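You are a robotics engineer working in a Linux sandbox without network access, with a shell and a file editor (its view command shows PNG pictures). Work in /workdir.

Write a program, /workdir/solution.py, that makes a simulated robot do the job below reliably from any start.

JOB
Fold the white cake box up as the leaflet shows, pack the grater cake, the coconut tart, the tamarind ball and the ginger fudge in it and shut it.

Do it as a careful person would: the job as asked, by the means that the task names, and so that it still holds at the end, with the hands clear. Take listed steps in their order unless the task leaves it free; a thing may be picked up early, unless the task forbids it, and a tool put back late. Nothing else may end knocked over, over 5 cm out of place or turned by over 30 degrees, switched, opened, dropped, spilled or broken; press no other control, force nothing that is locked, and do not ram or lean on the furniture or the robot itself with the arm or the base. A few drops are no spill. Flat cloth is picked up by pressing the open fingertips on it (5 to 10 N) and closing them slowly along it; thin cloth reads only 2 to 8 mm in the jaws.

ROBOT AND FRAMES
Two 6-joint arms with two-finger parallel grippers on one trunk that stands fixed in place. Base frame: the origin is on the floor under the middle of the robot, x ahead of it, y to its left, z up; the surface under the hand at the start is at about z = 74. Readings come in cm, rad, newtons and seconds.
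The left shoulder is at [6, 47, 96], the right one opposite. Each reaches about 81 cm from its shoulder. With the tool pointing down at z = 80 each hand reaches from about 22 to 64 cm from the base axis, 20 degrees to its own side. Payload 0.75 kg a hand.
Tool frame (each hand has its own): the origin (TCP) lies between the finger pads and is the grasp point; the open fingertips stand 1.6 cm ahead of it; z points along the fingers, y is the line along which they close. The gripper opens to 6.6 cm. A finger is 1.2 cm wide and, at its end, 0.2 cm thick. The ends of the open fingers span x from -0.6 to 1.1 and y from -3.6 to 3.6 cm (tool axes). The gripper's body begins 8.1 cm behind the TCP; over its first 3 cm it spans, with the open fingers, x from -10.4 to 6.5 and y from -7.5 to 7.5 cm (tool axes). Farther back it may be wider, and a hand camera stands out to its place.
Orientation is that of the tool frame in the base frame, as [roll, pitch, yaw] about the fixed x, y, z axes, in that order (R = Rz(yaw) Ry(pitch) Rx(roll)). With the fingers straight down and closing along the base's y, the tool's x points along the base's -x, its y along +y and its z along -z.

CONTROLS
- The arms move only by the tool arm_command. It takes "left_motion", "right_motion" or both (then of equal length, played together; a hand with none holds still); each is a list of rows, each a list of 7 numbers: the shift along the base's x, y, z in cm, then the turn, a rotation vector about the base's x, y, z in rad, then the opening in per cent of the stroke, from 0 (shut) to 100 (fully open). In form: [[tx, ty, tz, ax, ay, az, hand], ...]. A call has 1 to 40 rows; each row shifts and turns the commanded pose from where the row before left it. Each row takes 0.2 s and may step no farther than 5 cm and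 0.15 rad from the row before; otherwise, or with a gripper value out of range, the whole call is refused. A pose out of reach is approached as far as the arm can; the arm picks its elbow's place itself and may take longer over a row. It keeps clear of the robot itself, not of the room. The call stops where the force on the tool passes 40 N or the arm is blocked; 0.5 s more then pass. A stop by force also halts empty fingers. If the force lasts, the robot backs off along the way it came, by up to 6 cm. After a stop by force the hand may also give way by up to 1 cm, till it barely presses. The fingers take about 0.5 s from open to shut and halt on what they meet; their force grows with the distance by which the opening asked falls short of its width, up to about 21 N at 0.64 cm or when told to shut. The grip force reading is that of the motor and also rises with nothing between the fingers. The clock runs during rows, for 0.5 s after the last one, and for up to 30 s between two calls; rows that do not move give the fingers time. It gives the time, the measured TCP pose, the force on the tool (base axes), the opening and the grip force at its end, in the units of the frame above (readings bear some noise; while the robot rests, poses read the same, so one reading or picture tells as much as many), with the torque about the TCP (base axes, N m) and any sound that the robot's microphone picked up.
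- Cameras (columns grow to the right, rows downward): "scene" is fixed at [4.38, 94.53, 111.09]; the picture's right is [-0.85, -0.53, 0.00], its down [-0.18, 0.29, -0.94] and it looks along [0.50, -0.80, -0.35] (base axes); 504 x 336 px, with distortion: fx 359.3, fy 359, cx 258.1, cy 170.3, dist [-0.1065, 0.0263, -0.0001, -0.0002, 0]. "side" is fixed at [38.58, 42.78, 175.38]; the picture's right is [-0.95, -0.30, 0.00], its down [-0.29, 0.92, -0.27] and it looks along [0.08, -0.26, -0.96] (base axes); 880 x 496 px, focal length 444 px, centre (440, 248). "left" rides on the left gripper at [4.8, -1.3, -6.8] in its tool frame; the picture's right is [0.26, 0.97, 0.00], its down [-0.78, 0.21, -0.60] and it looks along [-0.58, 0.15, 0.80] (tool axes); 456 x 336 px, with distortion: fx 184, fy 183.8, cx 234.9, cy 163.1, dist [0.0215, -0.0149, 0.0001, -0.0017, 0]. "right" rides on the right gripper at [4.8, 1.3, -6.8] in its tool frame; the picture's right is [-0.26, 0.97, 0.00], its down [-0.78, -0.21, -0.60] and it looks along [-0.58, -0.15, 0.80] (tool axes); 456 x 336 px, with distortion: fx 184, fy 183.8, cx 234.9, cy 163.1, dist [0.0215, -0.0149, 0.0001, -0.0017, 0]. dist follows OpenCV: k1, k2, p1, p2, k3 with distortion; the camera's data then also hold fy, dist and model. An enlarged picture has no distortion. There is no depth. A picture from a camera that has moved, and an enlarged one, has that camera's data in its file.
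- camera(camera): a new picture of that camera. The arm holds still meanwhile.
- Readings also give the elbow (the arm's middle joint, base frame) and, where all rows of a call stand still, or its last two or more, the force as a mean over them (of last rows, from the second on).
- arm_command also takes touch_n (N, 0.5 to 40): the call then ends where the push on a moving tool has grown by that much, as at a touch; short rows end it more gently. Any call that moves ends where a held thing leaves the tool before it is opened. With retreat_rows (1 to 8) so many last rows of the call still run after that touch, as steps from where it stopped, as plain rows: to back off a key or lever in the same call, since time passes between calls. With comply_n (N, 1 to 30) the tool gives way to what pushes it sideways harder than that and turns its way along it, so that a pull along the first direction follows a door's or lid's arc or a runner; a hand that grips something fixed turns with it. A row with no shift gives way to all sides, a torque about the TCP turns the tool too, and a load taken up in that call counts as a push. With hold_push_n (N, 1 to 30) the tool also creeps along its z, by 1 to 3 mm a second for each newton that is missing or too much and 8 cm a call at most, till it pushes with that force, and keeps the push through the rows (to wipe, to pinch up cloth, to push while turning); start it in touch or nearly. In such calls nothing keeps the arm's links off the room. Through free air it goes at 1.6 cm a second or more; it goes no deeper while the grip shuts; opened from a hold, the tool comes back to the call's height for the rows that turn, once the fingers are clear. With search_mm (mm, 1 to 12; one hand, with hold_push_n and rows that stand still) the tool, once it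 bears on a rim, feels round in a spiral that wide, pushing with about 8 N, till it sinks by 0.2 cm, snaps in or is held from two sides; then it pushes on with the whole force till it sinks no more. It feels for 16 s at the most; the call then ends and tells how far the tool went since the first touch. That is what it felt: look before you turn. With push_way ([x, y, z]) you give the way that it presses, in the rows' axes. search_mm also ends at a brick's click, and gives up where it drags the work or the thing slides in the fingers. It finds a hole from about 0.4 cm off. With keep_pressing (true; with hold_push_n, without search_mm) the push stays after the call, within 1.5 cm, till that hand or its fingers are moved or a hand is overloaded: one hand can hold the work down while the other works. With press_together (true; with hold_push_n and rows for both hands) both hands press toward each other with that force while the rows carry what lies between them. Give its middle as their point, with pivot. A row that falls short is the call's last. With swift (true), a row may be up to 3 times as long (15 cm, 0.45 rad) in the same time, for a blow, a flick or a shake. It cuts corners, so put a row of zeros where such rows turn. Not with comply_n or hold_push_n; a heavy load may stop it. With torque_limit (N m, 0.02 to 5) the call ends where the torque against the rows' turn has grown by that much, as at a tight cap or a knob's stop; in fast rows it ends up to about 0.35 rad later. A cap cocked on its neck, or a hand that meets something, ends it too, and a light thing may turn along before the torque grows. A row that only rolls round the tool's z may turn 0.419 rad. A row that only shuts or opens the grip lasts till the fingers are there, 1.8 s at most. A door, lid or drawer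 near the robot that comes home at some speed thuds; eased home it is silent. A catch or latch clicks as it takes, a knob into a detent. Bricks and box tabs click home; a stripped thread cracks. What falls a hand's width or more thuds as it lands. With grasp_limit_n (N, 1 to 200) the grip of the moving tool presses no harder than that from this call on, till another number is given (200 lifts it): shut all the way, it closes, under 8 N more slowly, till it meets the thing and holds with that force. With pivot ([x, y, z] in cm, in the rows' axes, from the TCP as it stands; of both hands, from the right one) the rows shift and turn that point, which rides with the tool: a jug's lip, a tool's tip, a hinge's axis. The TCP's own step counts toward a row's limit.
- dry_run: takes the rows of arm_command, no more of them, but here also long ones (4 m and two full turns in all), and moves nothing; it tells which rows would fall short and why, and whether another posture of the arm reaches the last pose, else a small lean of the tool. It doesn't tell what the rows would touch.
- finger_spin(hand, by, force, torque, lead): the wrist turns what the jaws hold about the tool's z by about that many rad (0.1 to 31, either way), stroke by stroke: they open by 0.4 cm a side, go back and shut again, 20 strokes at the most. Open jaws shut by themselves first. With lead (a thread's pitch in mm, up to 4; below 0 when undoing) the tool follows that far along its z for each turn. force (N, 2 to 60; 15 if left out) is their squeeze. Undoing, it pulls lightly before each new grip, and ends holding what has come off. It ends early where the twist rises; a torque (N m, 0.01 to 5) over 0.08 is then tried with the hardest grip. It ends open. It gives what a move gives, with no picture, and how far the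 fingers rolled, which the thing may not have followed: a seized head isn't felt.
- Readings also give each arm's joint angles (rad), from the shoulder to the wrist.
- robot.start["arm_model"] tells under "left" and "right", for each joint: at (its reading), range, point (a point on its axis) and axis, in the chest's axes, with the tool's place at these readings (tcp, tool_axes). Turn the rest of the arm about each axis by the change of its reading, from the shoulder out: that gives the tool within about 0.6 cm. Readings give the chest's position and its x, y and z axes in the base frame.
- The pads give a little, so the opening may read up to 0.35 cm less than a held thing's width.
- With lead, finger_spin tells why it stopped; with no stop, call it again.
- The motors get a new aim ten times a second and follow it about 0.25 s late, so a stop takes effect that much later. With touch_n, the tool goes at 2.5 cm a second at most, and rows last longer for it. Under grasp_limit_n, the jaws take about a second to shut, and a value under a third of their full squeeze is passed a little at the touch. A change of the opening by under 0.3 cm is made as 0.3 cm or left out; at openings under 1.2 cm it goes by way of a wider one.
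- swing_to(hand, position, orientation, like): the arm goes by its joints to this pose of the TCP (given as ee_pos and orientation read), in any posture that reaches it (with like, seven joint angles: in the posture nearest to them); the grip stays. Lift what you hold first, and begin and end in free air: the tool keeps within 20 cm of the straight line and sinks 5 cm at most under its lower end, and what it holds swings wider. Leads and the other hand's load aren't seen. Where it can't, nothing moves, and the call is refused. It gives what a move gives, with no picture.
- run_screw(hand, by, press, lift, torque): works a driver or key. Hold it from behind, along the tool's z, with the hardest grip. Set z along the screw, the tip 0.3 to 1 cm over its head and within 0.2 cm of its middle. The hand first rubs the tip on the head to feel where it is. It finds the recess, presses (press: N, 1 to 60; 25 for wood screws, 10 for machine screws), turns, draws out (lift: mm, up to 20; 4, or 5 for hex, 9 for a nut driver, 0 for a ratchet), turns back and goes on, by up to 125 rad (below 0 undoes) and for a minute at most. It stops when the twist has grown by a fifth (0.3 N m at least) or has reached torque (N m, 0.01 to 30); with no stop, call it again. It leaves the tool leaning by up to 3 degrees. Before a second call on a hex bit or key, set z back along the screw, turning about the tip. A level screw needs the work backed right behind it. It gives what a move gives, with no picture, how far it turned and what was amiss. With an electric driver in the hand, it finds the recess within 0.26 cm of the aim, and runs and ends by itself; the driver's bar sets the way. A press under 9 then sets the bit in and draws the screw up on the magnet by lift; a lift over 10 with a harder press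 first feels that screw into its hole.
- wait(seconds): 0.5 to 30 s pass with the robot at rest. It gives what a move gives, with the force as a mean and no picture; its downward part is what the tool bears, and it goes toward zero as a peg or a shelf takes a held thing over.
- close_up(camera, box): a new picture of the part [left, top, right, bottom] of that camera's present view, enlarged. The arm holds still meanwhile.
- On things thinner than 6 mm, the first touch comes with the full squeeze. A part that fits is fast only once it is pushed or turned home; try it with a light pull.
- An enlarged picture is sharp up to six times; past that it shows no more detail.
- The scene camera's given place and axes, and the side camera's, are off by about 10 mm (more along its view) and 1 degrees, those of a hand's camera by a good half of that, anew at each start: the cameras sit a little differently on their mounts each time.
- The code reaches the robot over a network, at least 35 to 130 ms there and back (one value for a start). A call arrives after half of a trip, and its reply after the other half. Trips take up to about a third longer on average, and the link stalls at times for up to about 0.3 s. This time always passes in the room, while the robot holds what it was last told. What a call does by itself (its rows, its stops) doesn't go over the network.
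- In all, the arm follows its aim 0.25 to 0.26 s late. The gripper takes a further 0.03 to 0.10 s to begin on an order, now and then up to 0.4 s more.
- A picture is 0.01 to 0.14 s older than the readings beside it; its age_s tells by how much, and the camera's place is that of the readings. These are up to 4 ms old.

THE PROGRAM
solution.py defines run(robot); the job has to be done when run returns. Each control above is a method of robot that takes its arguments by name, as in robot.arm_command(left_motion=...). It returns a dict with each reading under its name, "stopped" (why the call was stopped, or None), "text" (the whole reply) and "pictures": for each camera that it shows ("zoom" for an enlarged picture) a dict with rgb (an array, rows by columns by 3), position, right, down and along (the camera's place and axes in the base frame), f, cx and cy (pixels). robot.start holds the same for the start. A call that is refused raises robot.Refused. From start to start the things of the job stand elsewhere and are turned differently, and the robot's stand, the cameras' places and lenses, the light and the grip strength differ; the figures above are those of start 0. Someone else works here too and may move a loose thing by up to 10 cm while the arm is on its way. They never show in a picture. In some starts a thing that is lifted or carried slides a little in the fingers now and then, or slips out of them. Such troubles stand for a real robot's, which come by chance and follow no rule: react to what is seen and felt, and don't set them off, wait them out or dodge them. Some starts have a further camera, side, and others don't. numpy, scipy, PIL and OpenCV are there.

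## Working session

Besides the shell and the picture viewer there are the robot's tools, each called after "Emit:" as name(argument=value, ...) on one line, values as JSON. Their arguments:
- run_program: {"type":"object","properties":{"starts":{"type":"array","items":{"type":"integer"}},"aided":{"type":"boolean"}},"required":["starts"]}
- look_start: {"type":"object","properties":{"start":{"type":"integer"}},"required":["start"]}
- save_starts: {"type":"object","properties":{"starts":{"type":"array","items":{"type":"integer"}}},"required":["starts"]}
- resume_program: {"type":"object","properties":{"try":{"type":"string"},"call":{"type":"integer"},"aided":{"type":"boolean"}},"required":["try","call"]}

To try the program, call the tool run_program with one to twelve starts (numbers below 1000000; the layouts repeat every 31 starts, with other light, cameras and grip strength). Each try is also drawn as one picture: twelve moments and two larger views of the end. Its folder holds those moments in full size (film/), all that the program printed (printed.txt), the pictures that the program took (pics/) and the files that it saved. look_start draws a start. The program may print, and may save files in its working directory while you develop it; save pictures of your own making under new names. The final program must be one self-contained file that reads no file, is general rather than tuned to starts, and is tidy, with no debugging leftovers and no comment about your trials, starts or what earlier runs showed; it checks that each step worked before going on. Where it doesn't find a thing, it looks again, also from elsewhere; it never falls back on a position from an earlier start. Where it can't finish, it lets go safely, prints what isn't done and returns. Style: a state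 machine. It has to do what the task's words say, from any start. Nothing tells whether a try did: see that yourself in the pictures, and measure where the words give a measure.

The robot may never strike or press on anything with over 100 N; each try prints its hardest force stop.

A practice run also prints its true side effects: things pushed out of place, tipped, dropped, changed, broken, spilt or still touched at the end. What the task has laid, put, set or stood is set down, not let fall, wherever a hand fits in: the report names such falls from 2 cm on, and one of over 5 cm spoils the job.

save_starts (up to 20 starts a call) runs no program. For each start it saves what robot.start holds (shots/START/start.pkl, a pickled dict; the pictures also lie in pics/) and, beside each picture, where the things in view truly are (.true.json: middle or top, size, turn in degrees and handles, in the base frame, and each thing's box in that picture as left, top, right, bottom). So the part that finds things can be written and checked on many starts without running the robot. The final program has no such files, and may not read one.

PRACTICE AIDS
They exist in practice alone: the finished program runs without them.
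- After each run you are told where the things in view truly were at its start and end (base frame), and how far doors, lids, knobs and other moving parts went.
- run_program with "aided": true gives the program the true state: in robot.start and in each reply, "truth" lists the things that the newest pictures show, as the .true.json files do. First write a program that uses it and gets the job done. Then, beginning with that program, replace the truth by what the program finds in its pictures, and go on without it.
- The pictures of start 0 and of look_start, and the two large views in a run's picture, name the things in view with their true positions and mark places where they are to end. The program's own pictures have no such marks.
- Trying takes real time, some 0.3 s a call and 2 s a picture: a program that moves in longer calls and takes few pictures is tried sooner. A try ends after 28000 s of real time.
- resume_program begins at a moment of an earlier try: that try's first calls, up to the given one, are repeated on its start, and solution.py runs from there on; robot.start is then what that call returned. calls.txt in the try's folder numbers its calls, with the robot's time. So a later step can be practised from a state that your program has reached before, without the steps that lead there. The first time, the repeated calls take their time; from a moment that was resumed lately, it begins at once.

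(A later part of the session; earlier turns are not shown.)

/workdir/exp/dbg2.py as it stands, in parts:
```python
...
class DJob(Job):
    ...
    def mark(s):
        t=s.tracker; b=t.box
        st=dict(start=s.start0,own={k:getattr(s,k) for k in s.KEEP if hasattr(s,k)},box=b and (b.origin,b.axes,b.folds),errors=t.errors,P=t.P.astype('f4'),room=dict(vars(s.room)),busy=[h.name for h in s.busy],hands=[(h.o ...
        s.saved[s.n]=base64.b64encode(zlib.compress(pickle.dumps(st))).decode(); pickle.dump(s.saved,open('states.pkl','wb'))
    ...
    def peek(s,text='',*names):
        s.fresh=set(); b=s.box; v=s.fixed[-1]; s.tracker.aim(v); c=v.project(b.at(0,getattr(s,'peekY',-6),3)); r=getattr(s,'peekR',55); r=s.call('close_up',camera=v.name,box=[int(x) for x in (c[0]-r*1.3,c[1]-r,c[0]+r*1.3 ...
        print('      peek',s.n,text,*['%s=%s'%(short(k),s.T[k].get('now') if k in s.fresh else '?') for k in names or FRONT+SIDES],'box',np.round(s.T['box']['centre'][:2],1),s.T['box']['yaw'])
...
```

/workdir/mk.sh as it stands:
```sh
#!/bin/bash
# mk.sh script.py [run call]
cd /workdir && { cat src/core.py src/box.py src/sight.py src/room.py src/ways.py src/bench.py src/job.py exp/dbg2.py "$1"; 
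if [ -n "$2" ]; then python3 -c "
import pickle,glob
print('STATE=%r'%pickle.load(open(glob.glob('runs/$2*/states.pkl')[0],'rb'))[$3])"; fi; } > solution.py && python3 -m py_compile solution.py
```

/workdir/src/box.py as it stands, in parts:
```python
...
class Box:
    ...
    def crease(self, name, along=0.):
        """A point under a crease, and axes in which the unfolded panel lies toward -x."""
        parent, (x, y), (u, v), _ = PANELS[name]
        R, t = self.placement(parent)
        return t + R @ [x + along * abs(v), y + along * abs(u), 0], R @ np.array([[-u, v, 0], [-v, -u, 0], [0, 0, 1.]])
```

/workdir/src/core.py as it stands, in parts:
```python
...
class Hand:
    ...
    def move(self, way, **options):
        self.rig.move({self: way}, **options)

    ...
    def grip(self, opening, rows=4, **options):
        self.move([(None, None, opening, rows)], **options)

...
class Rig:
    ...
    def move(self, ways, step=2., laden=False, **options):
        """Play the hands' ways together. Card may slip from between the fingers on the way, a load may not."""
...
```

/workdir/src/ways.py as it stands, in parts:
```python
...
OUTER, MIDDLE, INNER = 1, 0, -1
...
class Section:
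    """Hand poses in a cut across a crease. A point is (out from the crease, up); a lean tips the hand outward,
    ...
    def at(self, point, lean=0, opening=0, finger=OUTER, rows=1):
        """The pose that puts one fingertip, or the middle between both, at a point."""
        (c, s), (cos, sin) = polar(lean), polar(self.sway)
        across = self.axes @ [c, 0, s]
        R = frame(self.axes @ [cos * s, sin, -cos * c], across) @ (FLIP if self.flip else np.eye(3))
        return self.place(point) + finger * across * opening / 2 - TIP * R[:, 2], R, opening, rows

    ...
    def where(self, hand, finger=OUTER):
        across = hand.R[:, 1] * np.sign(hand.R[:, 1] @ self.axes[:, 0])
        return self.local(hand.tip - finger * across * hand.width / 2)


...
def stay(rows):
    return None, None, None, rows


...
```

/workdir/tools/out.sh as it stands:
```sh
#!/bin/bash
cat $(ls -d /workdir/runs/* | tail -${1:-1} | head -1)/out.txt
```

```bash
cd /workdir; for r in 124 125 126 127; do echo == $r; cut -c1-230 runs/${r}_*/out.txt | tail -32; done; cat exp/dbg2.py
```

```text
== 124
   399 0.90 1.3s (38.4 23.0 -9) d[-0.4 -0.2  0.1] 0 fwall=85/83 top=38/41 inner=56/54 bwall=11/10 lid=11/? Lside=80/81 Lfear=87/88 Lbear=84/83 Rside=80/81 Rfear=86/88 Rbear=87/85
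-3.0540936302277872 5.800836319244301
      400  l w5.51 (0.1 -11.0 5.1) (0.0 -5.5 5.1) F -9 8 5
      peek 401 astride fwall=87.6 top=40.3 inner=63.2 box [38.4 22.9] -9.0
      402  l w3.09 (0.0 -9.3 4.5) (0.0 -6.2 4.5) F -9 6 10
      peek 403 held fwall=90.8 top=37.3 inner=77.2 box [38.4 22.7] -9.0
      404  l w2.35 (0.1 -9.4 3.9) (0.1 -7.1 3.9) F -10 7 17
      peek 405 V fwall=88.8 top=32.5 inner=104.4 box [38.4 22.7] -9.0
      406  l w2.55 (0.0 -9.1 1.6) (-0.0 -6.5 1.5) F 4 -7 14
      peek 407 low fwall=89.9 top=44.6 inner=111.8 box [38.3 23. ] -9.0
      408  l w0.85 (-0.3 -8.9 1.0) (-0.3 -8.1 1.0) F -8 7 1
      peek 409 squeezed fwall=90.5 top=59.1 inner=120.3 box [38.  23.1] -8.0
      410  l w0.85 (-0.0 -9.3 0.9) (-0.0 -8.5 1.1) F -10 9 4
      peek 411 lean fwall=90.5 top=59.8 inner=119.6 box [38.2 22.7] -8.0
      412  l w1.02 (0.1 -9.8 1.3) (0.1 -8.8 1.1) F 9 -6 2
      peek 413 lean fwall=90.5 top=60.5 inner=119.0 box [38.3 22.4] -8.0
      414  l w4.01 (-0.0 -11.3 1.5) (-0.0 -7.3 0.7) F 0 1 0
      peek 415 open fwall=86.2 top=40.4 inner=94.8 box [38.1 21.5] -8.0
END 415
== 125
-3.038184993179656 5.794386001509563
      400  l w5.51 (0.1 -10.9 4.7) (0.1 -5.4 5.4) F -8 9 4
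      peek 401 astride fwall=88.3 top=43.1 inner=53.6 Rside=81.6 Lside=81.6 box [38.4 22.8] -9.0
      402  l w1.70 (0.0 -8.9 4.8) (0.0 -7.6 5.9) F -9 11 9
      peek 403 held fwall=88.2 top=37.1 inner=44.0 Rside=81.9 Lside=81.8 box [38.5 23.3] -9.0
      404  l w1.77 (0.1 -9.0 4.6) (0.1 -7.7 5.7) F -10 8 15
      peek 405 pressed fwall=87.3 top=41.8 inner=46.6 Rside=81.9 Lside=81.8 box [38.5 23.3] -9.0
      406  l w1.67 (0.2 -9.4 5.6) (0.2 -7.8 5.5) F 1 -4 19
      peek 407 upright fwall=84.8 top=48.9 inner=54.1 Rside=82.6 Lside=82.6 box [38.6 23.3] -9.0
      408  l w1.97 (0.2 -8.7 2.4) (0.2 -6.8 2.3) F -9 5 24
      peek 409 V fwall=90.1 top=96.8 inner=60.5 Rside=90.0 Lside=90.0 box [38.5 23.3] -9.0
      410  l w2.11 (0.3 -8.7 1.9) (0.3 -6.6 1.9) F 1 2 33
      peek 411 low fwall=89.5 top=97.0 inner=61.1 Rside=90.0 Lside=90.0 box [38.5 23.3] -9.0
      412  l w2.07 (0.5 -9.6 1.9) (0.5 -7.5 1.9) F -10 17 28
      peek 413 squeezed fwall=88.7 top=96.2 inner=63.2 Rside=90.0 Lside=90.0 box [38.5 22.5] -8.0
      414  l w4.05 (-0.5 -11.1 0.2) (-0.5 -7.1 0.3) F -4 4 9
      peek 415 open fwall=88.3 top=93.6 inner=55.4 Rside=89.6 Lside=89.6 box [37.9 21.7] -9.0
END 415
== 126
-3.038184993179656 5.794386001509563
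      400  l w5.47 (0.0 -11.0 5.1) (0.1 -5.5 5.1) F -8 8 5
      401  l w2.89 (0.3 -9.4 3.7) (0.3 -6.5 3.6) F 0 1 23
      peek 402 V fwall=90.3 top=34.4 inner=98.1 Rside=83.9 Lside=83.9 box [38.5 22.6] -9.0
      403  l w0.82 (0.2 -9.4 2.1) (0.2 -8.6 2.1) F 1 0 16
      peek 404 squeezed fwall=90.6 top=57.7 inner=121.6 Rside=87.6 Lside=87.6 box [38.4 22.6] -9.0
      405  l w0.95 (0.0 -9.5 1.7) (-0.0 -8.5 1.7) F 2 -1 8
      peek 406 light fwall=90.5 top=58.8 inner=119.6 Rside=87.8 Lside=87.8 box [38.3 22.6] -9.0
      407  l w0.95 (-0.1 -9.6 0.4) (-0.1 -8.6 0.4) F 4 -1 8
      peek 408 wiped fwall=90.5 top=59.8 inner=119.5 Rside=87.9 Lside=87.9 box [38.3 22.5] -9.0
      409  l w0.82 (-0.1 -9.5 0.3) (-0.1 -8.7 0.3) F 3 -2 12
      peek 410 hard fwall=90.5 top=60.3 inner=119.2 Rside=87.9 Lside=87.9 box [38.3 22.5] -9.0
      411  l w3.98 (-0.1 -11.4 0.3) (-0.2 -7.4 0.3) F 3 -3 9
      peek 412 open fwall=89.2 top=50.4 inner=111.6 Rside=87.7 Lside=87.7 box [38.2 22.4] -9.0
END 412
== 127
-3.038184993179656 5.794386001509563
      400  l w5.47 (0.0 -10.9 4.8) (0.0 -5.5 5.5) F -8 9 4
      401  l w2.07 (0.0 -9.0 4.8) (0.1 -7.2 5.9) F -9 10 7
      peek 402 held fwall=88.3 top=38.4 inner=46.9 Rside=81.6 Lside=81.6 box [38.4 23.2] -9.0
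      403  l w2.07 (0.1 -9.2 4.4) (0.1 -7.4 5.4) F -5 3 16
      peek 404 pressed fwall=86.3 top=42.3 inner=62.7 Rside=82.0 Lside=82.0 box [38.4 23.1] -9.0
      405  l w1.77 (0.3 -9.3 5.0) (0.3 -7.5 5.0) F 1 -3 16
      peek 406 upright fwall=87.6 top=38.1 inner=85.7 Rside=83.3 Lside=83.3 box [38.6 23. ] -9.0
      407  l w3.23 (-0.0 -8.8 0.3) (-0.0 -5.6 0.3) F 2 -3 16
      peek 408 low fwall=88.9 top=36.1 inner=107.6 Rside=85.2 Lside=85.2 box [38.2 23.3] -9.0
      409  l w3.06 (-0.4 -10.1 1.3) (-0.4 -7.1 1.3) F -5 3 -4
      peek 410 squeezed fwall=89.1 top=33.4 inner=112.0 Rside=85.5 Lside=85.5 box [37.6 22. ] -8.0
      411  l w3.09 (-0.4 -10.2 1.3) (-0.4 -7.1 1.3) F 3 -2 -4
      peek 412 light fwall=89.1 top=33.2 inner=112.3 Rside=85.7 Lside=85.7 box [37.5 22. ] -8.0
      413  l w3.09 (-0.3 -10.4 0.2) (-0.3 -7.3 0.3) F -1 0 6
      peek 414 wiped fwall=89.1 top=33.2 inner=112.5 Rside=85.7 Lside=85.7 box [37.6 21.8] -8.0
      415  l w4.01 (-0.3 -10.9 0.3) (-0.3 -6.9 0.3) F 1 1 6
      peek 416 open fwall=87.5 top=30.6 inner=104.7 Rside=85.7 Lside=85.7 box [37.6 21.7] -8.0
END 416

import pickle,time,base64,zlib,traceback
np.set_printoptions(precision=2,suppress=True,linewidth=200)
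_out=open('out.txt','w')
def print(*a):
    _out.write(' '.join(str(x) for x in a)+'\n'); _out.flush()
short=lambda k:k.replace('left ','L').replace('right ','R').replace('front','f').replace('back','b').replace(' ','').replace('lidwing','wing').replace('lidflap','flap').replace('innerwall','inner').replace('walltop','top')
class DJob(Job):
    def __init__(s,robot):
        s.T={}; s.n=0; s.shown={}; s.fresh=set(); s.looks=[]; s.saved={}; s.tag=''
        if 'STATE' in globals():
            st=pickle.loads(zlib.decompress(base64.b64decode(STATE))); now=dict(robot.start); robot.start.update(st['start']); robot.start['pictures']={}
            Job.__init__(s,robot); s.now=now; s.restore(st)
        else:
            s.start0={k:robot.start[k] for k in ('arm_model','chest position')}
            s.pics0={k:{**v,'rgb':np.full_like(v['rgb'],128)} for k,v in robot.start['pictures'].items() if k in ('scene','side')}
            Job.__init__(s,robot)
        s.note(robot.start)
    verbose=''
    KEEP=('done','tray','home','sweets','lifted','grasp','n','T','start0','pics0','tries','stands','packed')
    def mark(s):
        t=s.tracker; b=t.box
        st=dict(start=s.start0,own={k:getattr(s,k) for k in s.KEEP if hasattr(s,k)},box=b and (b.origin,b.axes,b.folds),errors=t.errors,P=t.P.astype('f4'),room=dict(vars(s.room)),busy=[h.name for h in s.busy],hands=[(h.opening,h.sense) for h in s.hands])
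        s.saved[s.n]=base64.b64encode(zlib.compress(pickle.dumps(st))).decode(); pickle.dump(s.saved,open('states.pkl','wb'))
    def restore(s,st):
        vars(s).update(st['own']); t=s.tracker; t.box=Box(*st['box']); t.errors=st['errors']; t.P=st['P'].astype(float)+1e-7*np.eye(t.SIZE); vars(s.room).update(st['room']); s.busy={getattr(s,n) for n in st['busy']}
        for h,(o,se) in zip(s.hands,st['hands']): h.opening,h.sense,h.kin.errors=o,se,t.errors[t.ARM[h.name]:][:6]
        s.fixed=[s.view(k,v) for k,v in s.pics0.items()]; s.first=None
    def note(s,r):
        for t in r.get('truth',[]):
            n=t['name'].replace('white cake box','box').replace('box ',''); s.T[n]=t; s.fresh.add(n)
    def call(s,control,**a):
        r=Job.call(s,control,**a); s.n+=1; s.note(r)
        if s.verbose and control=='arm_command':
            for h in s.hands:
                if h.name+'_motion' in a and h.name[0] in s.verbose: s.say('',h)
        for l in r['text'].split('\n'):
            if 'out of reach' in l: print('  !',s.n,l[:5],l[55:170]); break
            if 'heard' in l or 'click' in l or 'thud' in l: print('  !',s.n,l[:100])
        return r
    def view(s,name,picture):
        v=Job.view(s,name,picture); v.picture=picture; return v
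    def look(s,*hands):
        s.fresh=set(); t0=time.process_time(); s.expect(slide=0,turn=0,bend=0); t=s.tracker; before=dict(n=s.n,box=(t.box.origin,t.box.axes,t.box.folds),errors=t.errors.copy(),P=t.P.copy(),lifted=s.lifted)
        update=t.update
        def spy(views):
            before.update(P=t.P.copy(),views=[(v.name,{**v.picture,'rgb':cv2.imencode('.jpg',v.picture['rgb'],[1,97])[1]},v.joints,v.slack) for v in views],T={k:s.T[k] for k in s.fresh}); s.looks.append(before); return update(views)
        t.update=spy
        try: return Job.look(s,*hands)
        finally: t.update=update; s.report('%.1fs'%(time.process_time()-t0))
    def report(s,text=''):
        b=s.box; T=s.T.get('box'); o=[]
        for k in NAMES[1:]:
            e=b.folds[k]; tr=s.T[k].get('now') if k in s.fresh else None; key=e if tr is None else tr
            if abs(key-s.shown.get(k,0))>4 or (tr is not None and abs(e-tr)>7): o.append('%s=%.0f/%s'%(short(k),e,'?' if tr is None else round(tr))); s.shown[k]=key
        d='' if 'box' not in s.fresh else 'd%s %.0f'%((b.at(0,0,.15)-T['centre']).round(1),wrapped(b.yaw-T['yaw']))
        print('  ',s.n,'%.2f'%s.tracker.share,text,'(%.1f %.1f %.0f)'%(*b.origin[:2],b.yaw),d,*o)
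    def approach(s,hand,way,variants):
        poses,v=Job.approach(s,hand,way,variants); m=hand.kin.follow(hand.q,poses)[1]
        print('     ',hand.name[0],np.round(np.array(v,float)).astype(int).tolist(),'m%.2f'%m); return poses,v
    def say(s,t,h=None):
        h=h or s.left; B=yawed(s.box.yaw); o=s.box.level().origin; f=lambda v:'('+' '.join('%.1f'%x for x in v)+')'; tips=[B.T@(h.tip+k*h.R[:,1]*h.width/2-o) for k in ((-1,1) if h.width>.8 else (0,))]
        print('     ',s.n,t,h.name[0],'w%.2f'%h.width,*map(f,tips),'F',*(B.T@h.force).round().astype(int))
    def peek(s,text='',*names):
        s.fresh=set(); b=s.box; v=s.fixed[-1]; s.tracker.aim(v); c=v.project(b.at(0,getattr(s,'peekY',-6),3)); r=getattr(s,'peekR',55); r=s.call('close_up',camera=v.name,box=[int(x) for x in (c[0]-r*1.3,c[1]-r,c[0]+r*1.3,c[1]+r)])
        print('      peek',s.n,text,*['%s=%s'%(short(k),s.T[k].get('now') if k in s.fresh else '?') for k in names or FRONT+SIDES],'box',np.round(s.T['box']['centre'][:2],1),s.T['box']['yaw'])
    def do(s,state,*a):
        s.mark(); print(s.n,state,*[x for x in a if not isinstance(x,Box)],'t%d'%s.now['time_s']); getattr(s,state)(*a)
    def finish(s):
        s.mark(); print('END',s.n); pickle.dump(s.looks,open('looks.pkl','wb'))
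def run(robot):
    j=DJob(robot)
    try: script(j)
    except Exception as e: print('EXC',j.n,traceback.format_exc()[-500:])
    j.finish()
```

```bash
cd /workdir; cat > exp/s4.py <<'E'
W0=1.5; DO=0; DZ=0
def script(j):
    left=j.left; j.peekY=-7; j.peekR=45; j.verbose='l'; j.busy={left}
    cut=Section(*j.box.crease('front wall'),0,False)
    o,z=cut.where(left,INNER); F2=lambda dy,z,lean,w,rows:cut.at((o+dy,z),lean,w,INNER,rows)
    left.move([F2(0,5.6,-32,0,5),F2(0,5.6,-32,5.5,12),F2(0,5.5,-15,5.5,3),F2(0,5.5,8,5.5,3)])
    F3=lambda z,w,rows=3,lean=0,o=.2:cut.at((o+DO,z+DZ),lean,w,OUTER,rows)
    left.move([F3(4.6,3.3,7,14),F3(4.6,2.2,3,28),F3(4.6,W0,5,40)]); j.peek('held')
    left.move([F3(4.3,W0,4,20),F3(3.9,W0,4,0)]); j.peek('upright')
    left.move([F3(2.9,1.8,5)]); j.peek('V'); j.mark()
    z=cut.where(left)[1]-DZ
    left.move([F3(z+.3,1.8,3),F3(z+.6,1.,10),stay(3)]); j.peek('closed'); j.mark()
    left.move([F3(z+.6,0,4),stay(3)]); j.peek('squeezed'); j.mark()
    left.grip(4,4); j.peek('open')
E
./mk.sh exp/s4.py 124 399
```

```text
(no output)
```

Emit:
resume_program(try="124_start0", call=399, aided=true)

```text
start 0: the program ran to its end; ended at 554 s after 13 calls; force stops 0; side effects: sweet box inner is still touched; picture: runs/133_start0/film.png
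truly, at the start (base frame, cm): white cake box middle [41.0, 19.8, 74.1], turned 17.0 degrees; grater cake middle [45.0, -8.2, 75.5], turned -69.0 degrees; white cake box inside top [41.0, 19.9, 74.3], turned 17.0 degrees; coconut tart middle [47.3, -15.9, 75.4], turned -73.0 degrees; tamarind ball middle [53.0, -5.7, 75.7], turned -73.0 degrees; ginger fudge middle [55.4, -13.4, 75.4], turned 7.0 degrees; white cake box left side middle [30.9, 16.7, 74.1], turned to 0.0 degrees (shut 90.0, open 0.0); white cake box left front ear middle [34.1, 5.9, 74.1], turned to -0.0 degrees (shut 90.0, open 0.0); white cake box front wall middle [44.2, 9.1, 74.1], turned to -0.0 degrees (shut 90.0, open 0.0); white cake box wall top middle [45.0, 6.4, 74.1], turned to -0.0 degrees (shut 90.0, open 0.0); white cake box left back ear middle [27.7, 27.3, 74.1], turned to 0.0 degrees (shut 90.0, open 0.0); cooling tray middle [50.2, -10.8, 74.6], turned -73.0 degrees; white cake box inner wall middle [45.8, 3.8, 74.1], turned to 0.0 degrees (shut 90.0, open 0.0); white cake box back wall middle [37.9, 30.4, 74.1], turned to -0.0 degrees (shut 90.0, open 0.0); white cake box right side middle [51.2, 22.8, 74.1], turned to 0.0 degrees (shut 90.0, open 0.0); white cake box right front ear middle [54.4, 12.0, 74.1], turned to -0.0 degrees (shut 90.0, open 0.0)
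truly, at the end (base frame, cm): white cake box middle [37.9, 21.6, 74.1], turned -8.0 degrees; grater cake middle [45.0, -8.2, 75.5], turned -69.0 degrees; white cake box inside top [37.9, 21.7, 74.3], turned -8.0 degrees; coconut tart middle [47.3, -15.9, 75.4], turned -73.0 degrees; tamarind ball middle [53.0, -5.7, 75.7], turned -73.0 degrees; ginger fudge middle [55.4, -13.4, 75.4], turned 7.0 degrees; white cake box inner wall middle [36.9, 15.0, 77.6], turned to 70.2 degrees (shut 90.0, open 0.0); white cake box wall top middle [36.6, 13.0, 79.2], turned to 69.2 degrees (shut 90.0, open 0.0); white cake box front wall middle [36.6, 12.9, 76.6], turned to 86.6 degrees (shut 90.0, open 0.0); white cake box right front ear middle [41.9, 12.5, 76.7], turned to 89.3 degrees (shut 90.0, open 0.0); white cake box right side middle [46.0, 20.3, 76.6], turned to 87.9 degrees (shut 90.0, open 0.0); white cake box left side middle [29.7, 22.8, 76.6], turned to 87.9 degrees (shut 90.0, open 0.0); white cake box right back ear middle [44.6, 29.2, 76.7], turned to 84.9 degrees (shut 90.0, open 0.0); white cake box left back ear middle [33.7, 30.9, 76.7], turned to 83.0 degrees (shut 90.0, open 0.0); white cake box back wall middle [39.5, 32.5, 74.6], turned to 9.4 degrees (shut 90.0, open 0.0); cooling tray middle [50.2, -10.8, 74.6], turned -73.0 degrees
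truly, parts that move: white cake box left side turns from 90 (shut) to 0 (open) degrees: 0 at the start, 0 to 89.5 on the way, 87.9 at the end; white cake box left front ear turns from 90 (shut) to 0 (open) degrees: -0 at the start, -0 to 90.7 on the way, 89.3 at the end; white cake box front wall turns from 90 (shut) to 0 (open) degrees: -0 at the start, -0 to 88.8 on the way, 86.6 at the end; white cake box wall top turns from 90 (shut) to 0 (open) degrees: -0 at the start, -0 to 93.2 on the way, 69.2 at the end; white cake box left back ear turns from 90 (shut) to 0 (open) degrees: 0 at the start, 0 to 83.4 on the way, 83 at the end; white cake box inner wall turns from 90 (shut) to 0 (open) degrees: 0 at the start, 0 to 89.8 on the way, 70.2 at the end; white cake box back wall turns from 90 (shut) to 0 (open) degrees: -0 at the start, -0 to 10 on the way, 9.4 at the end; white cake box right side turns from 90 (shut) to 0 (open) degrees: 0 at the start, 0 to 89.5 on the way, 87.9 at the end
```

```bash
cd /workdir; tools/out.sh
```

```text
      400  l w5.47 (0.0 -10.9 4.8) (0.0 -5.5 5.5) F -8 9 4
      401  l w1.73 (0.0 -9.0 4.8) (0.0 -7.6 5.9) F -10 11 9
      peek 402 held fwall=87.7 top=36.7 inner=43.7 Rside=81.7 Lside=81.7 box [38.4 23.3] -9.0
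      403  l w1.60 (0.2 -9.4 5.6) (0.2 -7.8 5.5) F 1 -5 18
      peek 404 upright fwall=85.3 top=46.8 inner=53.7 Rside=82.0 Lside=82.0 box [38.6 23.2] -9.0
      405  l w2.07 (0.1 -8.8 1.8) (0.1 -6.7 1.8) F 5 -6 16
      peek 406 V fwall=88.8 top=93.2 inner=67.3 Rside=89.5 Lside=89.5 box [38.5 23.3] -9.0
      407  l w1.73 (-0.2 -8.8 1.9) (-0.2 -7.1 1.9) F -3 3 -4
      peek 408 closed fwall=88.7 top=82.7 inner=83.0 Rside=88.8 Lside=88.7 box [38.2 23.3] -9.0
      409  l w1.56 (-0.2 -9.7 2.3) (-0.2 -8.1 2.3) F -4 4 -3
      peek 410 squeezed fwall=88.8 top=78.4 inner=89.8 Rside=88.6 Lside=88.6 box [38.  22.4] -8.0
      411  l w4.05 (-0.2 -11.1 2.4) (-0.3 -7.1 2.4) F 2 -1 -2
      peek 412 open fwall=86.6 top=69.2 inner=70.2 Rside=87.9 Lside=87.9 box [37.9 21.6] -8.0
END 412
```

```bash
cd /workdir; grep -n "click" -r runs/*/out.txt runs/*/printed.txt runs/*/calls.txt 2>/dev/null | cut -c1-160 | head -12; grep -n "def " exp/ops2.py | cut -c1-100
```

```text
runs/082_start0/out.txt:5:  ! 15 heard: click, click
5:    def __init__(s,H,A,sway=0,flip=False): s.H,s.A,s.sway,s.flip=H,A,sway,flip
6:    def axes(s,lean):
9:    def tip(s,out,z,lean,w,rows=1):
11:    def pinch(s,angle,r,w=0,z=.15,rows=1):
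13:    def where(s,h):
15:def choose(h,H,A,way,sways=(0,-10,10,-20,20,-30,30)):
19:def above(w,d): return (w[0]+d*UP,)+tuple(w[1:3])
20:def byaw(r): return np.degrees(np.arctan2(r.B[1,0],r.B[0,0]))
21:def tipz(h): return h.tip[2]-TABLE
22:def away(h,d=12): h.shift(d*UP)
23:def press_pose(r,h,P,tilt=0,az=None,rolls=(0,90,180,270)):
29:def hold(r,h,P,F=12,tilt=0,height=10,**k):
32:def drag(r,X,Y,d):
39:def place(r,c,yaw,pts=((0,-16.5),(0,31.8)),tol=(.8,3)):
46:def park(r):
48:def lift_lid(r,X=0,top=58,over=1.5,lean=20,N=4):
59:def grab_front(r,he,lean=40,X=0):
65:def raise_to(r,z):
67:def catch(r,d,H,Yf,L,he,lean=25,D=3,top=140,drop=False,dwell=10,sways=(0,-10,10,-20,20,-30,30),z0
70:    def way(g,g1,f):
86:def ear(r,side,end,a0=0,rr=3,top=144,cycles=0,low=70,wait=0):
88:    def way(lean,g0,g1,f):
90:        def pose(a,s,w,rows=1):
100:def let_go(h,back=4,up=10):
102:def carry(r,c,yaw,side=-1,Y=4,lean=2):
104:    def pose(o,B,s,w,f,rows=1):
111:def chain(phi,D,s,d1=15):
117:def upper(e,Yz,lean,w,rows=1):
119:def where_up(e,h):
121:def lower(e,Yz,lean,w,rows=1):
123:def polar(a,r): return np.array([-8.65-r*np.cos(np.radians(a)),.15+r*np.sin(np.radians(a))])
124:def both(e,h):
126:def middle(e,Yz,lean,w,rows=1):
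128:def flatten(r,d,H,Yf,L,a0=74,end=156,over=1.3,F=0,wait=0,sways=(0,-10,10,-20,20),z0=.15):
130:    def way(g,f):
132:        def at(a,w=3.2,rows=1,out=0,up=0):
145:def link(phi,theta,s,h1=None):
151:def lift_front(r):
153:    def way(e):
164:def tbox(r):
166:def catch2(r,name,along,L,lean=25,D=2.6,top=140,sways=(0,-10,10,-20,20,-30,30),lift=0,cycles=0):
170:    def way(g,g1,f):
183:def fold(r,name,along,L,lean=25,s=1.9,top=138,sways=(0,-10,10,-20,20,-30,30),F=12,flat=True):
187:    def way(g,g1,f):
200:def crease(r,name,along,L,end=168,F=8,sways=(0,-10,10,-20,20)):
202:    def outer(a,over):
205:    def way(g,f):
207:        def at(p,rows=2,k=k): d=p-[-k,.3]; return e.tip(*p,-np.degrees(np.arctan2(d[1],d[0])),np
218:def raise_lid(r,top=58,L=3.97,s=1.7):
220:    def way(f):
225:def lid_tip(be,la,lean,over=2.5):
228:def swing(r,path):
230:    def way(g,f):
239:def lid_tip(be,la,over,lean):
242:def poke(r,path,pics=True):
244:    def way(g,f):
246:        def at(p,d=(0,0),rows=2): y,z=lid_tip(*p)+d; return e.tip(y,max(z,.5),p[3],0,rows)
254:def poke2(r,path,pics=True):
256:    def way(g,f):
263:def squeeze_ear(r,side,end,a0,top=165,rr=3.,z=2.3):
265:    def pose(a,lean,f,clear=0,up=0,rows=2):
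275:def pack(r,name,X,Y,width,axes):
277:    def way(az,lean,az2,f):
278:        def pose(P,az,up,w,rows=1):
287:def backstop(r,lean=40):
289:    def way(f):
294:def on_lid(be,la,d):
297:def shut(r,path):
299:    def way(g,f):
305:def crease2(r,name,along,L,F=8,G=12,wait=0,slow=2,sways=(0,-10,10,-20,20)):
307:    def outer(a,over):
310:    def way(g,f):
312:        def at(p,rows=2,k=k): d=p-[-k,.3]; return e.tip(*p,-np.degrees(np.arctan2(d[1],d[0])),np
323:def raise_back(r,top=80,L=3.97,s=1.7,la=6,most=165):
325:    def way(f):
330:def beta(r):
333:def back_wall(r,lean=54):
336:    def way(g,f):
344:def pull_back(r,top=85,s=1.3,la=8,end=25):
346:    def way(f):
351:def stop_pose(r,y,z,lean,f=0,w=STROKE,rows=1,X=0):
```

```bash
cd /workdir; cut -c1-220 runs/082_start0/out.txt | head -20; cut -c1-200 runs/081_start0/out.txt | tail -14; ls -t exp | head -90 | tr '\n' ' '; tail -c 900 runs/082_start0/solution.py 2>/dev/null; ls runs/082_start0
```

```text
3 start A[-9.1  2.9] B[-7.3  2.9] l w1.8 tip [-0.3 -8.2  2.9] F [ 5 -4  2] [39.1, 21.7, 74.2] -5 0 Lbear=77 Lfear=90 Lside=90 Rbear=79 Rfear=90 Rside=90 fwall=89 innerwall=65 walltop=95
5 low A[-9.3  1.5] B[-6.8  1.5] l w2.4 tip [-0.2 -7.9  1.5] F [ 4 -4  9] [39.0, 21.6, 74.1] -4 0 innerwall=62 walltop=97
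10 squeezed A[-9.6  1.4] B[-7.9  1.4] l w1.7 tip [-0.3 -8.2  1.4] F [-6  9  9] [39.0, 21.2, 74.1] -3 0 innerwall=89 walltop=79
13 lean A[-10.1   1.4] B[-9.   1.6] l w1.2 tip [-0.2 -8.5  1.5] F [-6 12  9] [38.7, 20.7, 74.5] -2 3 innerwall=105 walltop=70
  ! 15 heard: click, click
16 lean A[-10.8   1.3] B[-9.7  1.1] l w1.2 tip [-0.4 -8.8  1.2] F [10 -8  1] [38.3, 20.3, 74.2] -3 0 innerwall=100 walltop=80
19 open l w4.0 tip [-0.5 -8.9  1.1] F [ 7 -7 -3] [38.2, 20.3, 74.2] -3 0 
4 F1 A[-5.6  4.9] B[-5.6  4.9] l w0.0 tip [-0.3 -6.   4.9] F [ 9 -7  3] [38.9, 22.0, 74.2] -5 0 Lbear=77 Lfear=93 Lside=85 Rbear=79 Rfear=93 Rside=85 fwall=89 innerwall=44 walltop=61
8 F2 A[-9.1  4.6] B[-5.5  4.6] l w3.5 tip [-0.2 -7.4  4.6] F [10 -9 -1] [39.1, 21.7, 74.2] -5 0 Lfear=90 Lside=87 Rfear=90 Rside=87 innerwall=41 walltop=68
  ! 10 stopped in row 9 (left hand): the held thing left the tool; the commanded pose is now the measured one
11 V A[-9.   2.9] B[-7.2  2.9] l w1.8 tip [-0.3 -8.2  2.9] F [ 5 -5  3] [39.1, 21.7, 74.2] -5 0 Lside=90 Rside=90 innerwall=65 walltop=95
14 squeezed A[-9.6  2.9] B[-8.   2.9] l w1.7 tip [-0.3 -8.2  2.9] F [-9 14 13] [39.2, 21.0, 74.1] -3 0 
17 lean A[-10.2   2.8] B[-8.6  3. ] l w1.6 tip [-0.2 -8.3  2.9] F [-7 15 17] [39.2, 20.4, 74.4] -3 1 
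20 lean A[-11.    2.6] B[-9.4  3.1] l w1.7 tip [-0.1 -8.3  2.9] F [-2 13 16] [38.6, 19.7, 74.3] -2 1 
s4.py s5.py crease_old.py dbg2.py s3.py s2.py s1.py core_old.py e79.py e78.py e77.py e76.py e75.py ops2.py e74.py e73.py e72.py e71.py e70.py e69.py dbg.py e68.py e67.py e66.py e65.py e64.py e63.py e62.py e61.py e60.py e59.py e58.py e57.py e56.py e55.py e54.py e53.py e52.py e51.py e50.py e49.py e48.py e47.py e46.py e45.py e44.py e43.py e42.py e41.py e40.py e39.py e38.py e37.py e36.py e35.py e34.py e32.py ops2_old.py e33.py e31.py e30.py e29.py e28.py e27.py e26.py e25.py e24.py e23.py e22.py e21.py ops.py e20.py e19.py model0.py e18.py e17.py e16.py e15.py e14.py e13.py lib.py e12.py arm.py e11.py e10.py e9.py e8.py e7.py e6.py e5.py ,r.B@yawed(90),way); w=way(e)
    h.fly(*w[0][:3],q,10); h.reach(*w[1][:3],within=.3); h.press(1,5)
    h.shift(e.A@[2.4,0,0],rows=10,hold_push_n=1,push_way=DOWN)
    h.move(w[2:]+[(None,None,None,8)]); r.say('lifted %s'%both(e,h),h)
    h.shift(e.A@[-9,0,-1],rows=6); h.shift(e.A@[-4,0,5]); r.say('off',h)
def run(robot):
    r=DRig(robot); r.look(); h=r.left; h.opening=1.8; X=(r.B.T@(h.tip-r.o))[0]
    e=Edge(r.W(X,0,0),r.B@yawed(90)); r.say('start %s'%both(e,h))
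    Y=e.where(h)[0]*-1; F1=lambda z,w,lean=0,rows=3:lower(e,(Y,z),lean,w,rows)
    h.move([F1(2.6,2.4),F1(1.3,2.4,0,6)]); r.say('low %s'%both(e,h),pic=(-8,10))
    h.move([F1(1.3,0,0,10)]); h.grip(0,4); r.say('squeezed %s'%both(e,h),pic=(-8,10))
    for lean in (10,-10):
        Q=e.where(h)[::2]*[-1,1]; h.move([lower(e,Q,lean,0,6)]); r.say('lean %s'%both(e,h),pic=(-8,10))
    h.grip(4,4); r.say('open',pic=(-8,10))
    r.save()
calls.txt
film
film.png
log.pkl
out.txt
pics
printed.txt
solution.py
```

```bash
cd /workdir; cat > exp/s4.py <<'E'
W0=1.5; DO=0; DZ=0
def script(j):
    left=j.left; j.peekY=-7; j.peekR=45; j.verbose='l'; j.busy={left}
    cut=Section(*j.box.crease('front wall'),0,False)
    o,z=cut.where(left,INNER); F2=lambda dy,z,lean,w,rows:cut.at((o+dy,z),lean,w,INNER,rows)
    left.move([F2(0,5.6,-32,0,5),F2(0,5.6,-32,5.5,12),F2(0,5.5,-15,5.5,3),F2(0,5.5,8,5.5,3)])
    F3=lambda z,w,rows=3,lean=0,o=.2:cut.at((o+DO,z+DZ),lean,w,OUTER,rows)
    left.move([F3(4.6,3.3,7,14),F3(4.6,2.2,3,28),F3(4.6,W0,5,40),F3(4.3,W0,4,20),F3(3.9,W0,4,0),F3(1.6,1.8,10)]); j.peek('V'); j.mark()
    left.move([F3(1.6,2.5,3),F3(1.1,2.5,4)]); j.peek('low')
    left.move([F3(1.4,0,8),stay(3)]); j.peek('squeezed'); j.mark()
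    for lean in (10,-10,0):
        left.move([F3(1.4,0,6,lean),stay(2)]); j.peek('lean')
    left.grip(4,4); j.peek('open')
E
./mk.sh exp/s4.py 124 399
```

```text
(no output)
```

Emit:
resume_program(try="124_start0", call=399, aided=true)

```text
start 0: the program ran to its end; ended at 544 s after 2 calls; force stops 1, the hardest at 40 N; side effects: sweet box inner is still touched; picture: runs/134_start0/film.png
truly, at the start (base frame, cm): white cake box middle [41.0, 19.8, 74.1], turned 17.0 degrees; grater cake middle [45.0, -8.2, 75.5], turned -69.0 degrees; white cake box inside top [41.0, 19.9, 74.3], turned 17.0 degrees; coconut tart middle [47.3, -15.9, 75.4], turned -73.0 degrees; tamarind ball middle [53.0, -5.7, 75.7], turned -73.0 degrees; ginger fudge middle [55.4, -13.4, 75.4], turned 7.0 degrees; white cake box left side middle [30.9, 16.7, 74.1], turned to 0.0 degrees (shut 90.0, open 0.0); white cake box left front ear middle [34.1, 5.9, 74.1], turned to -0.0 degrees (shut 90.0, open 0.0); white cake box front wall middle [44.2, 9.1, 74.1], turned to -0.0 degrees (shut 90.0, open 0.0); white cake box wall top middle [45.0, 6.4, 74.1], turned to -0.0 degrees (shut 90.0, open 0.0); white cake box left back ear middle [27.7, 27.3, 74.1], turned to 0.0 degrees (shut 90.0, open 0.0); cooling tray middle [50.2, -10.8, 74.6], turned -73.0 degrees; white cake box inner wall middle [45.8, 3.8, 74.1], turned to 0.0 degrees (shut 90.0, open 0.0); white cake box back wall middle [37.9, 30.4, 74.1], turned to -0.0 degrees (shut 90.0, open 0.0); white cake box right side middle [51.2, 22.8, 74.1], turned to 0.0 degrees (shut 90.0, open 0.0); white cake box right front ear middle [54.4, 12.0, 74.1], turned to -0.0 degrees (shut 90.0, open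 0.0)
truly, at the end (base frame, cm): white cake box middle [38.7, 23.0, 74.3], turned -9.0 degrees; grater cake middle [45.0, -8.2, 75.5], turned -69.0 degrees; white cake box inside top [38.7, 23.2, 74.5], turned -9.0 degrees; coconut tart middle [47.3, -15.9, 75.4], turned -73.0 degrees; tamarind ball middle [53.0, -5.7, 75.7], turned -73.0 degrees; ginger fudge middle [55.4, -13.4, 75.4], turned 7.0 degrees; white cake box wall top middle [37.3, 14.2, 79.3], turned to 42.1 degrees (shut 90.0, open 0.0); white cake box inner wall middle [37.7, 16.7, 78.8], turned to 70.7 degrees (shut 90.0, open 0.0); white cake box front wall middle [37.3, 14.2, 76.6], turned to 86.4 degrees (shut 90.0, open 0.0); white cake box right front ear middle [42.9, 13.8, 76.9], turned to 88.9 degrees (shut 90.0, open 0.0); white cake box left front ear middle [31.9, 15.5, 76.9], turned to 88.9 degrees (shut 90.0, open 0.0); white cake box right side middle [47.1, 21.6, 76.8], turned to 82.8 degrees (shut 90.0, open 0.0); white cake box left side middle [30.3, 24.3, 76.8], turned to 82.8 degrees (shut 90.0, open 0.0); white cake box right back ear middle [45.7, 30.5, 77.3], turned to 85.1 degrees (shut 90.0, open 0.0); white cake box left back ear middle [34.4, 32.4, 77.3], turned to 83.3 degrees (shut 90.0, open 0.0); white cake box back wall middle [40.4, 33.9, 75.0], turned to 9.3 degrees (shut 90.0, open 0.0)
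truly, parts that move: white cake box left side turns from 90 (shut) to 0 (open) degrees: 0 at the start, 0 to 82.8 on the way, 82.8 at the end; white cake box left front ear turns from 90 (shut) to 0 (open) degrees: -0 at the start, -0 to 91.9 on the way, 88.9 at the end; white cake box front wall turns from 90 (shut) to 0 (open) degrees: -0 at the start, -0 to 88.2 on the way, 86.4 at the end; white cake box wall top turns from 90 (shut) to 0 (open) degrees: -0 at the start, -0 to 42.5 on the way, 42.1 at the end; white cake box left back ear turns from 90 (shut) to 0 (open) degrees: 0 at the start, 0 to 83.4 on the way, 83.3 at the end; white cake box inner wall turns from 90 (shut) to 0 (open) degrees: 0 at the start, 0 to 70.8 on the way, 70.7 at the end; white cake box back wall turns from 90 (shut) to 0 (open) degrees: -0 at the start, -0 to 9.7 on the way, 9.3 at the end; white cake box right side turns from 90 (shut) to 0 (open) degrees: 0 at the start, 0 to 82.8 on the way, 82.8 at the end
```

```bash
cd /workdir; tools/out.sh
```

```text
      400  l w5.51 (0.0 -10.9 4.7) (0.1 -5.4 5.5) F -8 9 4
      401  l w1.56 (0.3 -9.6 5.5) (0.3 -8.0 5.4) F -2 1 5
EXC 401 ark()
    ~~~~~~~~~^^^^^^^^^^^^^^^^^^^^^^^^^^^^^^^^^^^^^^^^^^^^^^^^^^^^^^^^^^^^^^^^^^^^^^^^^^^^^^^^^^^^^^^^^^^^^^^^^^^
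  File "solution.py", line 205, in move
    self.rig.move({self: way}, **options)
    ~~~~~~~~~~~~~^^^^^^^^^^^^^^^^^^^^^^^^
  File "solution.py", line 277, in move
    raise Setback(reply['stopped'])
<run_path>.Setback: stopped in row 30 (left hand): the force on the tool passed its limit at 40 N (the readings are from after the stop); the commanded pose is now the measured one

END 401
```

```bash
cd /workdir; cat runs/134_start0/calls.txt | tail -4 | cut -c1-200; cat > solution.py <<'E'
import cv2, numpy as np
def run(robot):
    a=robot.close_up(camera='left',box=[150,90,330,250])['pictures']['zoom']['rgb']
    b=robot.camera(camera='left')['pictures']['left']['rgb']
    a=cv2.resize(a,(int(a.shape[1]*500/a.shape[0]),500)); b=cv2.resize(b,(int(b.shape[1]*500/b.shape[0]),500))
    cv2.imwrite('two.png',np.hstack([a,b])[...,::-1])
E
```

```text
398 531.8 s close_up
399 531.9 s camera
400 537.5 s arm_command
401 544.0 s arm_command
```

Emit:
resume_program(try="134_start0", call=401, aided=true)

```text
start 0: the program ran to its end; ended at 544 s after 2 calls; force stops 1, the hardest at 40 N; side effects: sweet box inner is still touched; picture: runs/135_start0/film.png
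truly, at the start (base frame, cm): white cake box middle [41.0, 19.8, 74.1], turned 17.0 degrees; grater cake middle [45.0, -8.2, 75.5], turned -69.0 degrees; white cake box inside top [41.0, 19.9, 74.3], turned 17.0 degrees; coconut tart middle [47.3, -15.9, 75.4], turned -73.0 degrees; tamarind ball middle [53.0, -5.7, 75.7], turned -73.0 degrees; ginger fudge middle [55.4, -13.4, 75.4], turned 7.0 degrees; white cake box left side middle [30.9, 16.7, 74.1], turned to 0.0 degrees (shut 90.0, open 0.0); white cake box left front ear middle [34.1, 5.9, 74.1], turned to -0.0 degrees (shut 90.0, open 0.0); white cake box front wall middle [44.2, 9.1, 74.1], turned to -0.0 degrees (shut 90.0, open 0.0); white cake box wall top middle [45.0, 6.4, 74.1], turned to -0.0 degrees (shut 90.0, open 0.0); white cake box left back ear middle [27.7, 27.3, 74.1], turned to 0.0 degrees (shut 90.0, open 0.0); cooling tray middle [50.2, -10.8, 74.6], turned -73.0 degrees; white cake box inner wall middle [45.8, 3.8, 74.1], turned to 0.0 degrees (shut 90.0, open 0.0); white cake box back wall middle [37.9, 30.4, 74.1], turned to -0.0 degrees (shut 90.0, open 0.0); white cake box right side middle [51.2, 22.8, 74.1], turned to 0.0 degrees (shut 90.0, open 0.0); white cake box right front ear middle [54.4, 12.0, 74.1], turned to -0.0 degrees (shut 90.0, open 0.0)
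truly, at the end (base frame, cm): white cake box middle [38.7, 23.0, 74.3], turned -9.0 degrees; grater cake middle [45.0, -8.2, 75.5], turned -69.0 degrees; white cake box inside top [38.7, 23.2, 74.5], turned -9.0 degrees; coconut tart middle [47.3, -15.9, 75.4], turned -73.0 degrees; tamarind ball middle [53.0, -5.7, 75.7], turned -73.0 degrees; ginger fudge middle [55.4, -13.4, 75.4], turned 7.0 degrees; white cake box wall top middle [37.3, 14.2, 79.3], turned to 42.1 degrees (shut 90.0, open 0.0); white cake box inner wall middle [37.7, 16.7, 78.8], turned to 70.5 degrees (shut 90.0, open 0.0); white cake box front wall middle [37.3, 14.2, 76.6], turned to 86.3 degrees (shut 90.0, open 0.0); white cake box right front ear middle [42.9, 13.8, 76.9], turned to 88.9 degrees (shut 90.0, open 0.0); white cake box left front ear middle [31.9, 15.5, 76.9], turned to 88.9 degrees (shut 90.0, open 0.0); white cake box right side middle [47.1, 21.6, 76.8], turned to 82.8 degrees (shut 90.0, open 0.0); white cake box left side middle [30.4, 24.3, 76.8], turned to 82.8 degrees (shut 90.0, open 0.0); white cake box right back ear middle [45.7, 30.5, 77.3], turned to 85.1 degrees (shut 90.0, open 0.0); white cake box left back ear middle [34.4, 32.4, 77.3], turned to 83.3 degrees (shut 90.0, open 0.0); white cake box back wall middle [40.5, 33.9, 74.9], turned to 9.3 degrees (shut 90.0, open 0.0)
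truly, parts that move: white cake box left side turns from 90 (shut) to 0 (open) degrees: 0 at the start, 0 to 82.8 on the way, 82.8 at the end; white cake box left front ear turns from 90 (shut) to 0 (open) degrees: -0 at the start, -0 to 91.9 on the way, 88.9 at the end; white cake box front wall turns from 90 (shut) to 0 (open) degrees: -0 at the start, -0 to 88.2 on the way, 86.3 at the end; white cake box wall top turns from 90 (shut) to 0 (open) degrees: -0 at the start, -0 to 42.5 on the way, 42.1 at the end; white cake box left back ear turns from 90 (shut) to 0 (open) degrees: 0 at the start, 0 to 83.4 on the way, 83.3 at the end; white cake box inner wall turns from 90 (shut) to 0 (open) degrees: 0 at the start, 0 to 70.8 on the way, 70.5 at the end; white cake box back wall turns from 90 (shut) to 0 (open) degrees: -0 at the start, -0 to 9.7 on the way, 9.3 at the end; white cake box right side turns from 90 (shut) to 0 (open) degrees: 0 at the start, 0 to 82.8 on the way, 82.8 at the end
```

View /workdir/runs/135_start0/two.png

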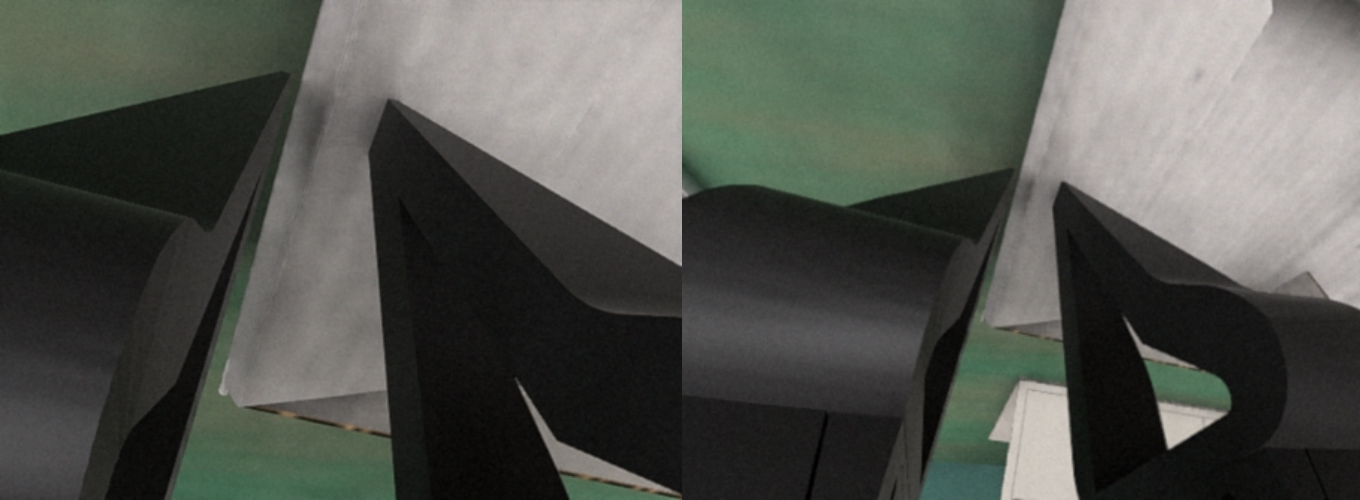

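```bash
cd /workdir; cat > exp/s4.py <<'E'
W0=1.4; DO=0; DZ=0
def script(j):
    left=j.left; j.peekY=-7; j.peekR=45; j.verbose='l'; j.busy={left}
    cut=Section(*j.box.crease('front wall'),0,False)
    o,z=cut.where(left,INNER); F2=lambda dy,z,lean,w,rows:cut.at((o+dy,z),lean,w,INNER,rows)
    left.move([F2(0,5.6,-32,0,5),F2(0,5.6,-32,5.5,12),F2(0,5.5,-15,5.5,3),F2(0,5.5,8,5.5,3)])
    F3=lambda z,w,rows=3,lean=0,o=.2:cut.at((o+DO,z+DZ),lean,w,OUTER,rows)
    left.move([F3(4.6,3.3,7,14),F3(4.6,2.2,3,28),F3(4.6,W0,5,40)]); j.peek('held')
    o,z=cut.where(left,INNER); w=left.width
    left.move([F2(0,z-.6,36,w,3),F2(0,z-1.6,15,2.1,5),F2(0,1.8,5,2.1,10)]); j.peek('V'); j.mark()
    left.move([F3(1.6,2.5,3),F3(1.1,2.5,4)]); j.peek('low')
    left.move([F3(1.4,0,8),stay(3)]); j.peek('squeezed'); j.mark()
    for lean in (10,-10,0):
        left.move([F3(1.4,0,6,lean),stay(2)]); j.peek('lean')
    left.grip(4,4); j.peek('open')
E
./mk.sh exp/s4.py 124 399
```

```text
(no output)
```

Emit:
resume_program(try="124_start0", call=399, aided=true)

```text
start 0: the program ran to its end; ended at 547 s after 6 calls; force stops 1, the hardest at 45 N; side effects: none; picture: runs/136_start0/film.png
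truly, at the start (base frame, cm): white cake box middle [41.0, 19.8, 74.1], turned 17.0 degrees; grater cake middle [45.0, -8.2, 75.5], turned -69.0 degrees; white cake box inside top [41.0, 19.9, 74.3], turned 17.0 degrees; coconut tart middle [47.3, -15.9, 75.4], turned -73.0 degrees; tamarind ball middle [53.0, -5.7, 75.7], turned -73.0 degrees; ginger fudge middle [55.4, -13.4, 75.4], turned 7.0 degrees; white cake box left side middle [30.9, 16.7, 74.1], turned to 0.0 degrees (shut 90.0, open 0.0); white cake box left front ear middle [34.1, 5.9, 74.1], turned to -0.0 degrees (shut 90.0, open 0.0); white cake box front wall middle [44.2, 9.1, 74.1], turned to -0.0 degrees (shut 90.0, open 0.0); white cake box wall top middle [45.0, 6.4, 74.1], turned to -0.0 degrees (shut 90.0, open 0.0); white cake box left back ear middle [27.7, 27.3, 74.1], turned to 0.0 degrees (shut 90.0, open 0.0); cooling tray middle [50.2, -10.8, 74.6], turned -73.0 degrees; white cake box inner wall middle [45.8, 3.8, 74.1], turned to 0.0 degrees (shut 90.0, open 0.0); white cake box back wall middle [37.9, 30.4, 74.1], turned to -0.0 degrees (shut 90.0, open 0.0); white cake box right side middle [51.2, 22.8, 74.1], turned to 0.0 degrees (shut 90.0, open 0.0); white cake box right front ear middle [54.4, 12.0, 74.1], turned to -0.0 degrees (shut 90.0, open 0.0)
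truly, at the end (base frame, cm): white cake box middle [40.8, 36.7, 74.1], turned -9.0 degrees; grater cake middle [45.0, -8.2, 75.5], turned -69.0 degrees; white cake box inside top [40.8, 36.9, 74.3], turned -9.0 degrees; coconut tart middle [47.3, -15.9, 75.4], turned -73.0 degrees; tamarind ball middle [53.0, -5.7, 75.7], turned -73.0 degrees; ginger fudge middle [55.4, -13.4, 75.4], turned 7.0 degrees; white cake box wall top middle [38.9, 25.0, 78.3], turned to 24.4 degrees (shut 90.0, open 0.0); white cake box front wall middle [39.2, 26.6, 76.0], turned to 50.1 degrees (shut 90.0, open 0.0); white cake box inner wall middle [39.0, 25.5, 80.9], turned to 30.1 degrees (shut 90.0, open 0.0); white cake box right front ear middle [45.0, 27.3, 77.0], turned to 83.6 degrees (shut 90.0, open 0.0); white cake box left front ear middle [33.9, 29.2, 77.0], turned to 85.0 degrees (shut 90.0, open 0.0); white cake box left side middle [32.4, 38.1, 76.6], turned to 81.7 degrees (shut 90.0, open 0.0); white cake box right side middle [49.2, 35.4, 76.6], turned to 82.3 degrees (shut 90.0, open 0.0); cooling tray middle [50.2, -10.8, 74.6], turned -73.0 degrees; white cake box right back ear middle [47.9, 44.3, 76.9], turned to 84.9 degrees (shut 90.0, open 0.0); white cake box left back ear middle [36.4, 46.2, 77.0], turned to 83.1 degrees (shut 90.0, open 0.0)
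truly, parts that move: white cake box left side turns from 90 (shut) to 0 (open) degrees: 0 at the start, 0 to 82.8 on the way, 81.7 at the end; white cake box left front ear turns from 90 (shut) to 0 (open) degrees: -0 at the start, -0 to 91.4 on the way, 85 at the end; white cake box front wall turns from 90 (shut) to 0 (open) degrees: -0 at the start, -0 to 87.7 on the way, 50.1 at the end; white cake box wall top turns from 90 (shut) to 0 (open) degrees: -0 at the start, -0 to 48 on the way, 24.4 at the end; white cake box left back ear turns from 90 (shut) to 0 (open) degrees: 0 at the start, 0 to 83.4 on the way, 83.1 at the end; white cake box inner wall turns from 90 (shut) to 0 (open) degrees: 0 at the start, 0 to 57.6 on the way, 30.1 at the end; white cake box back wall turns from 90 (shut) to 0 (open) degrees: -0 at the start, -0 to 10.5 on the way, 10.5 at the end; white cake box right side turns from 90 (shut) to 0 (open) degrees: 0 at the start, 0 to 82.8 on the way, 82.3 at the end
```

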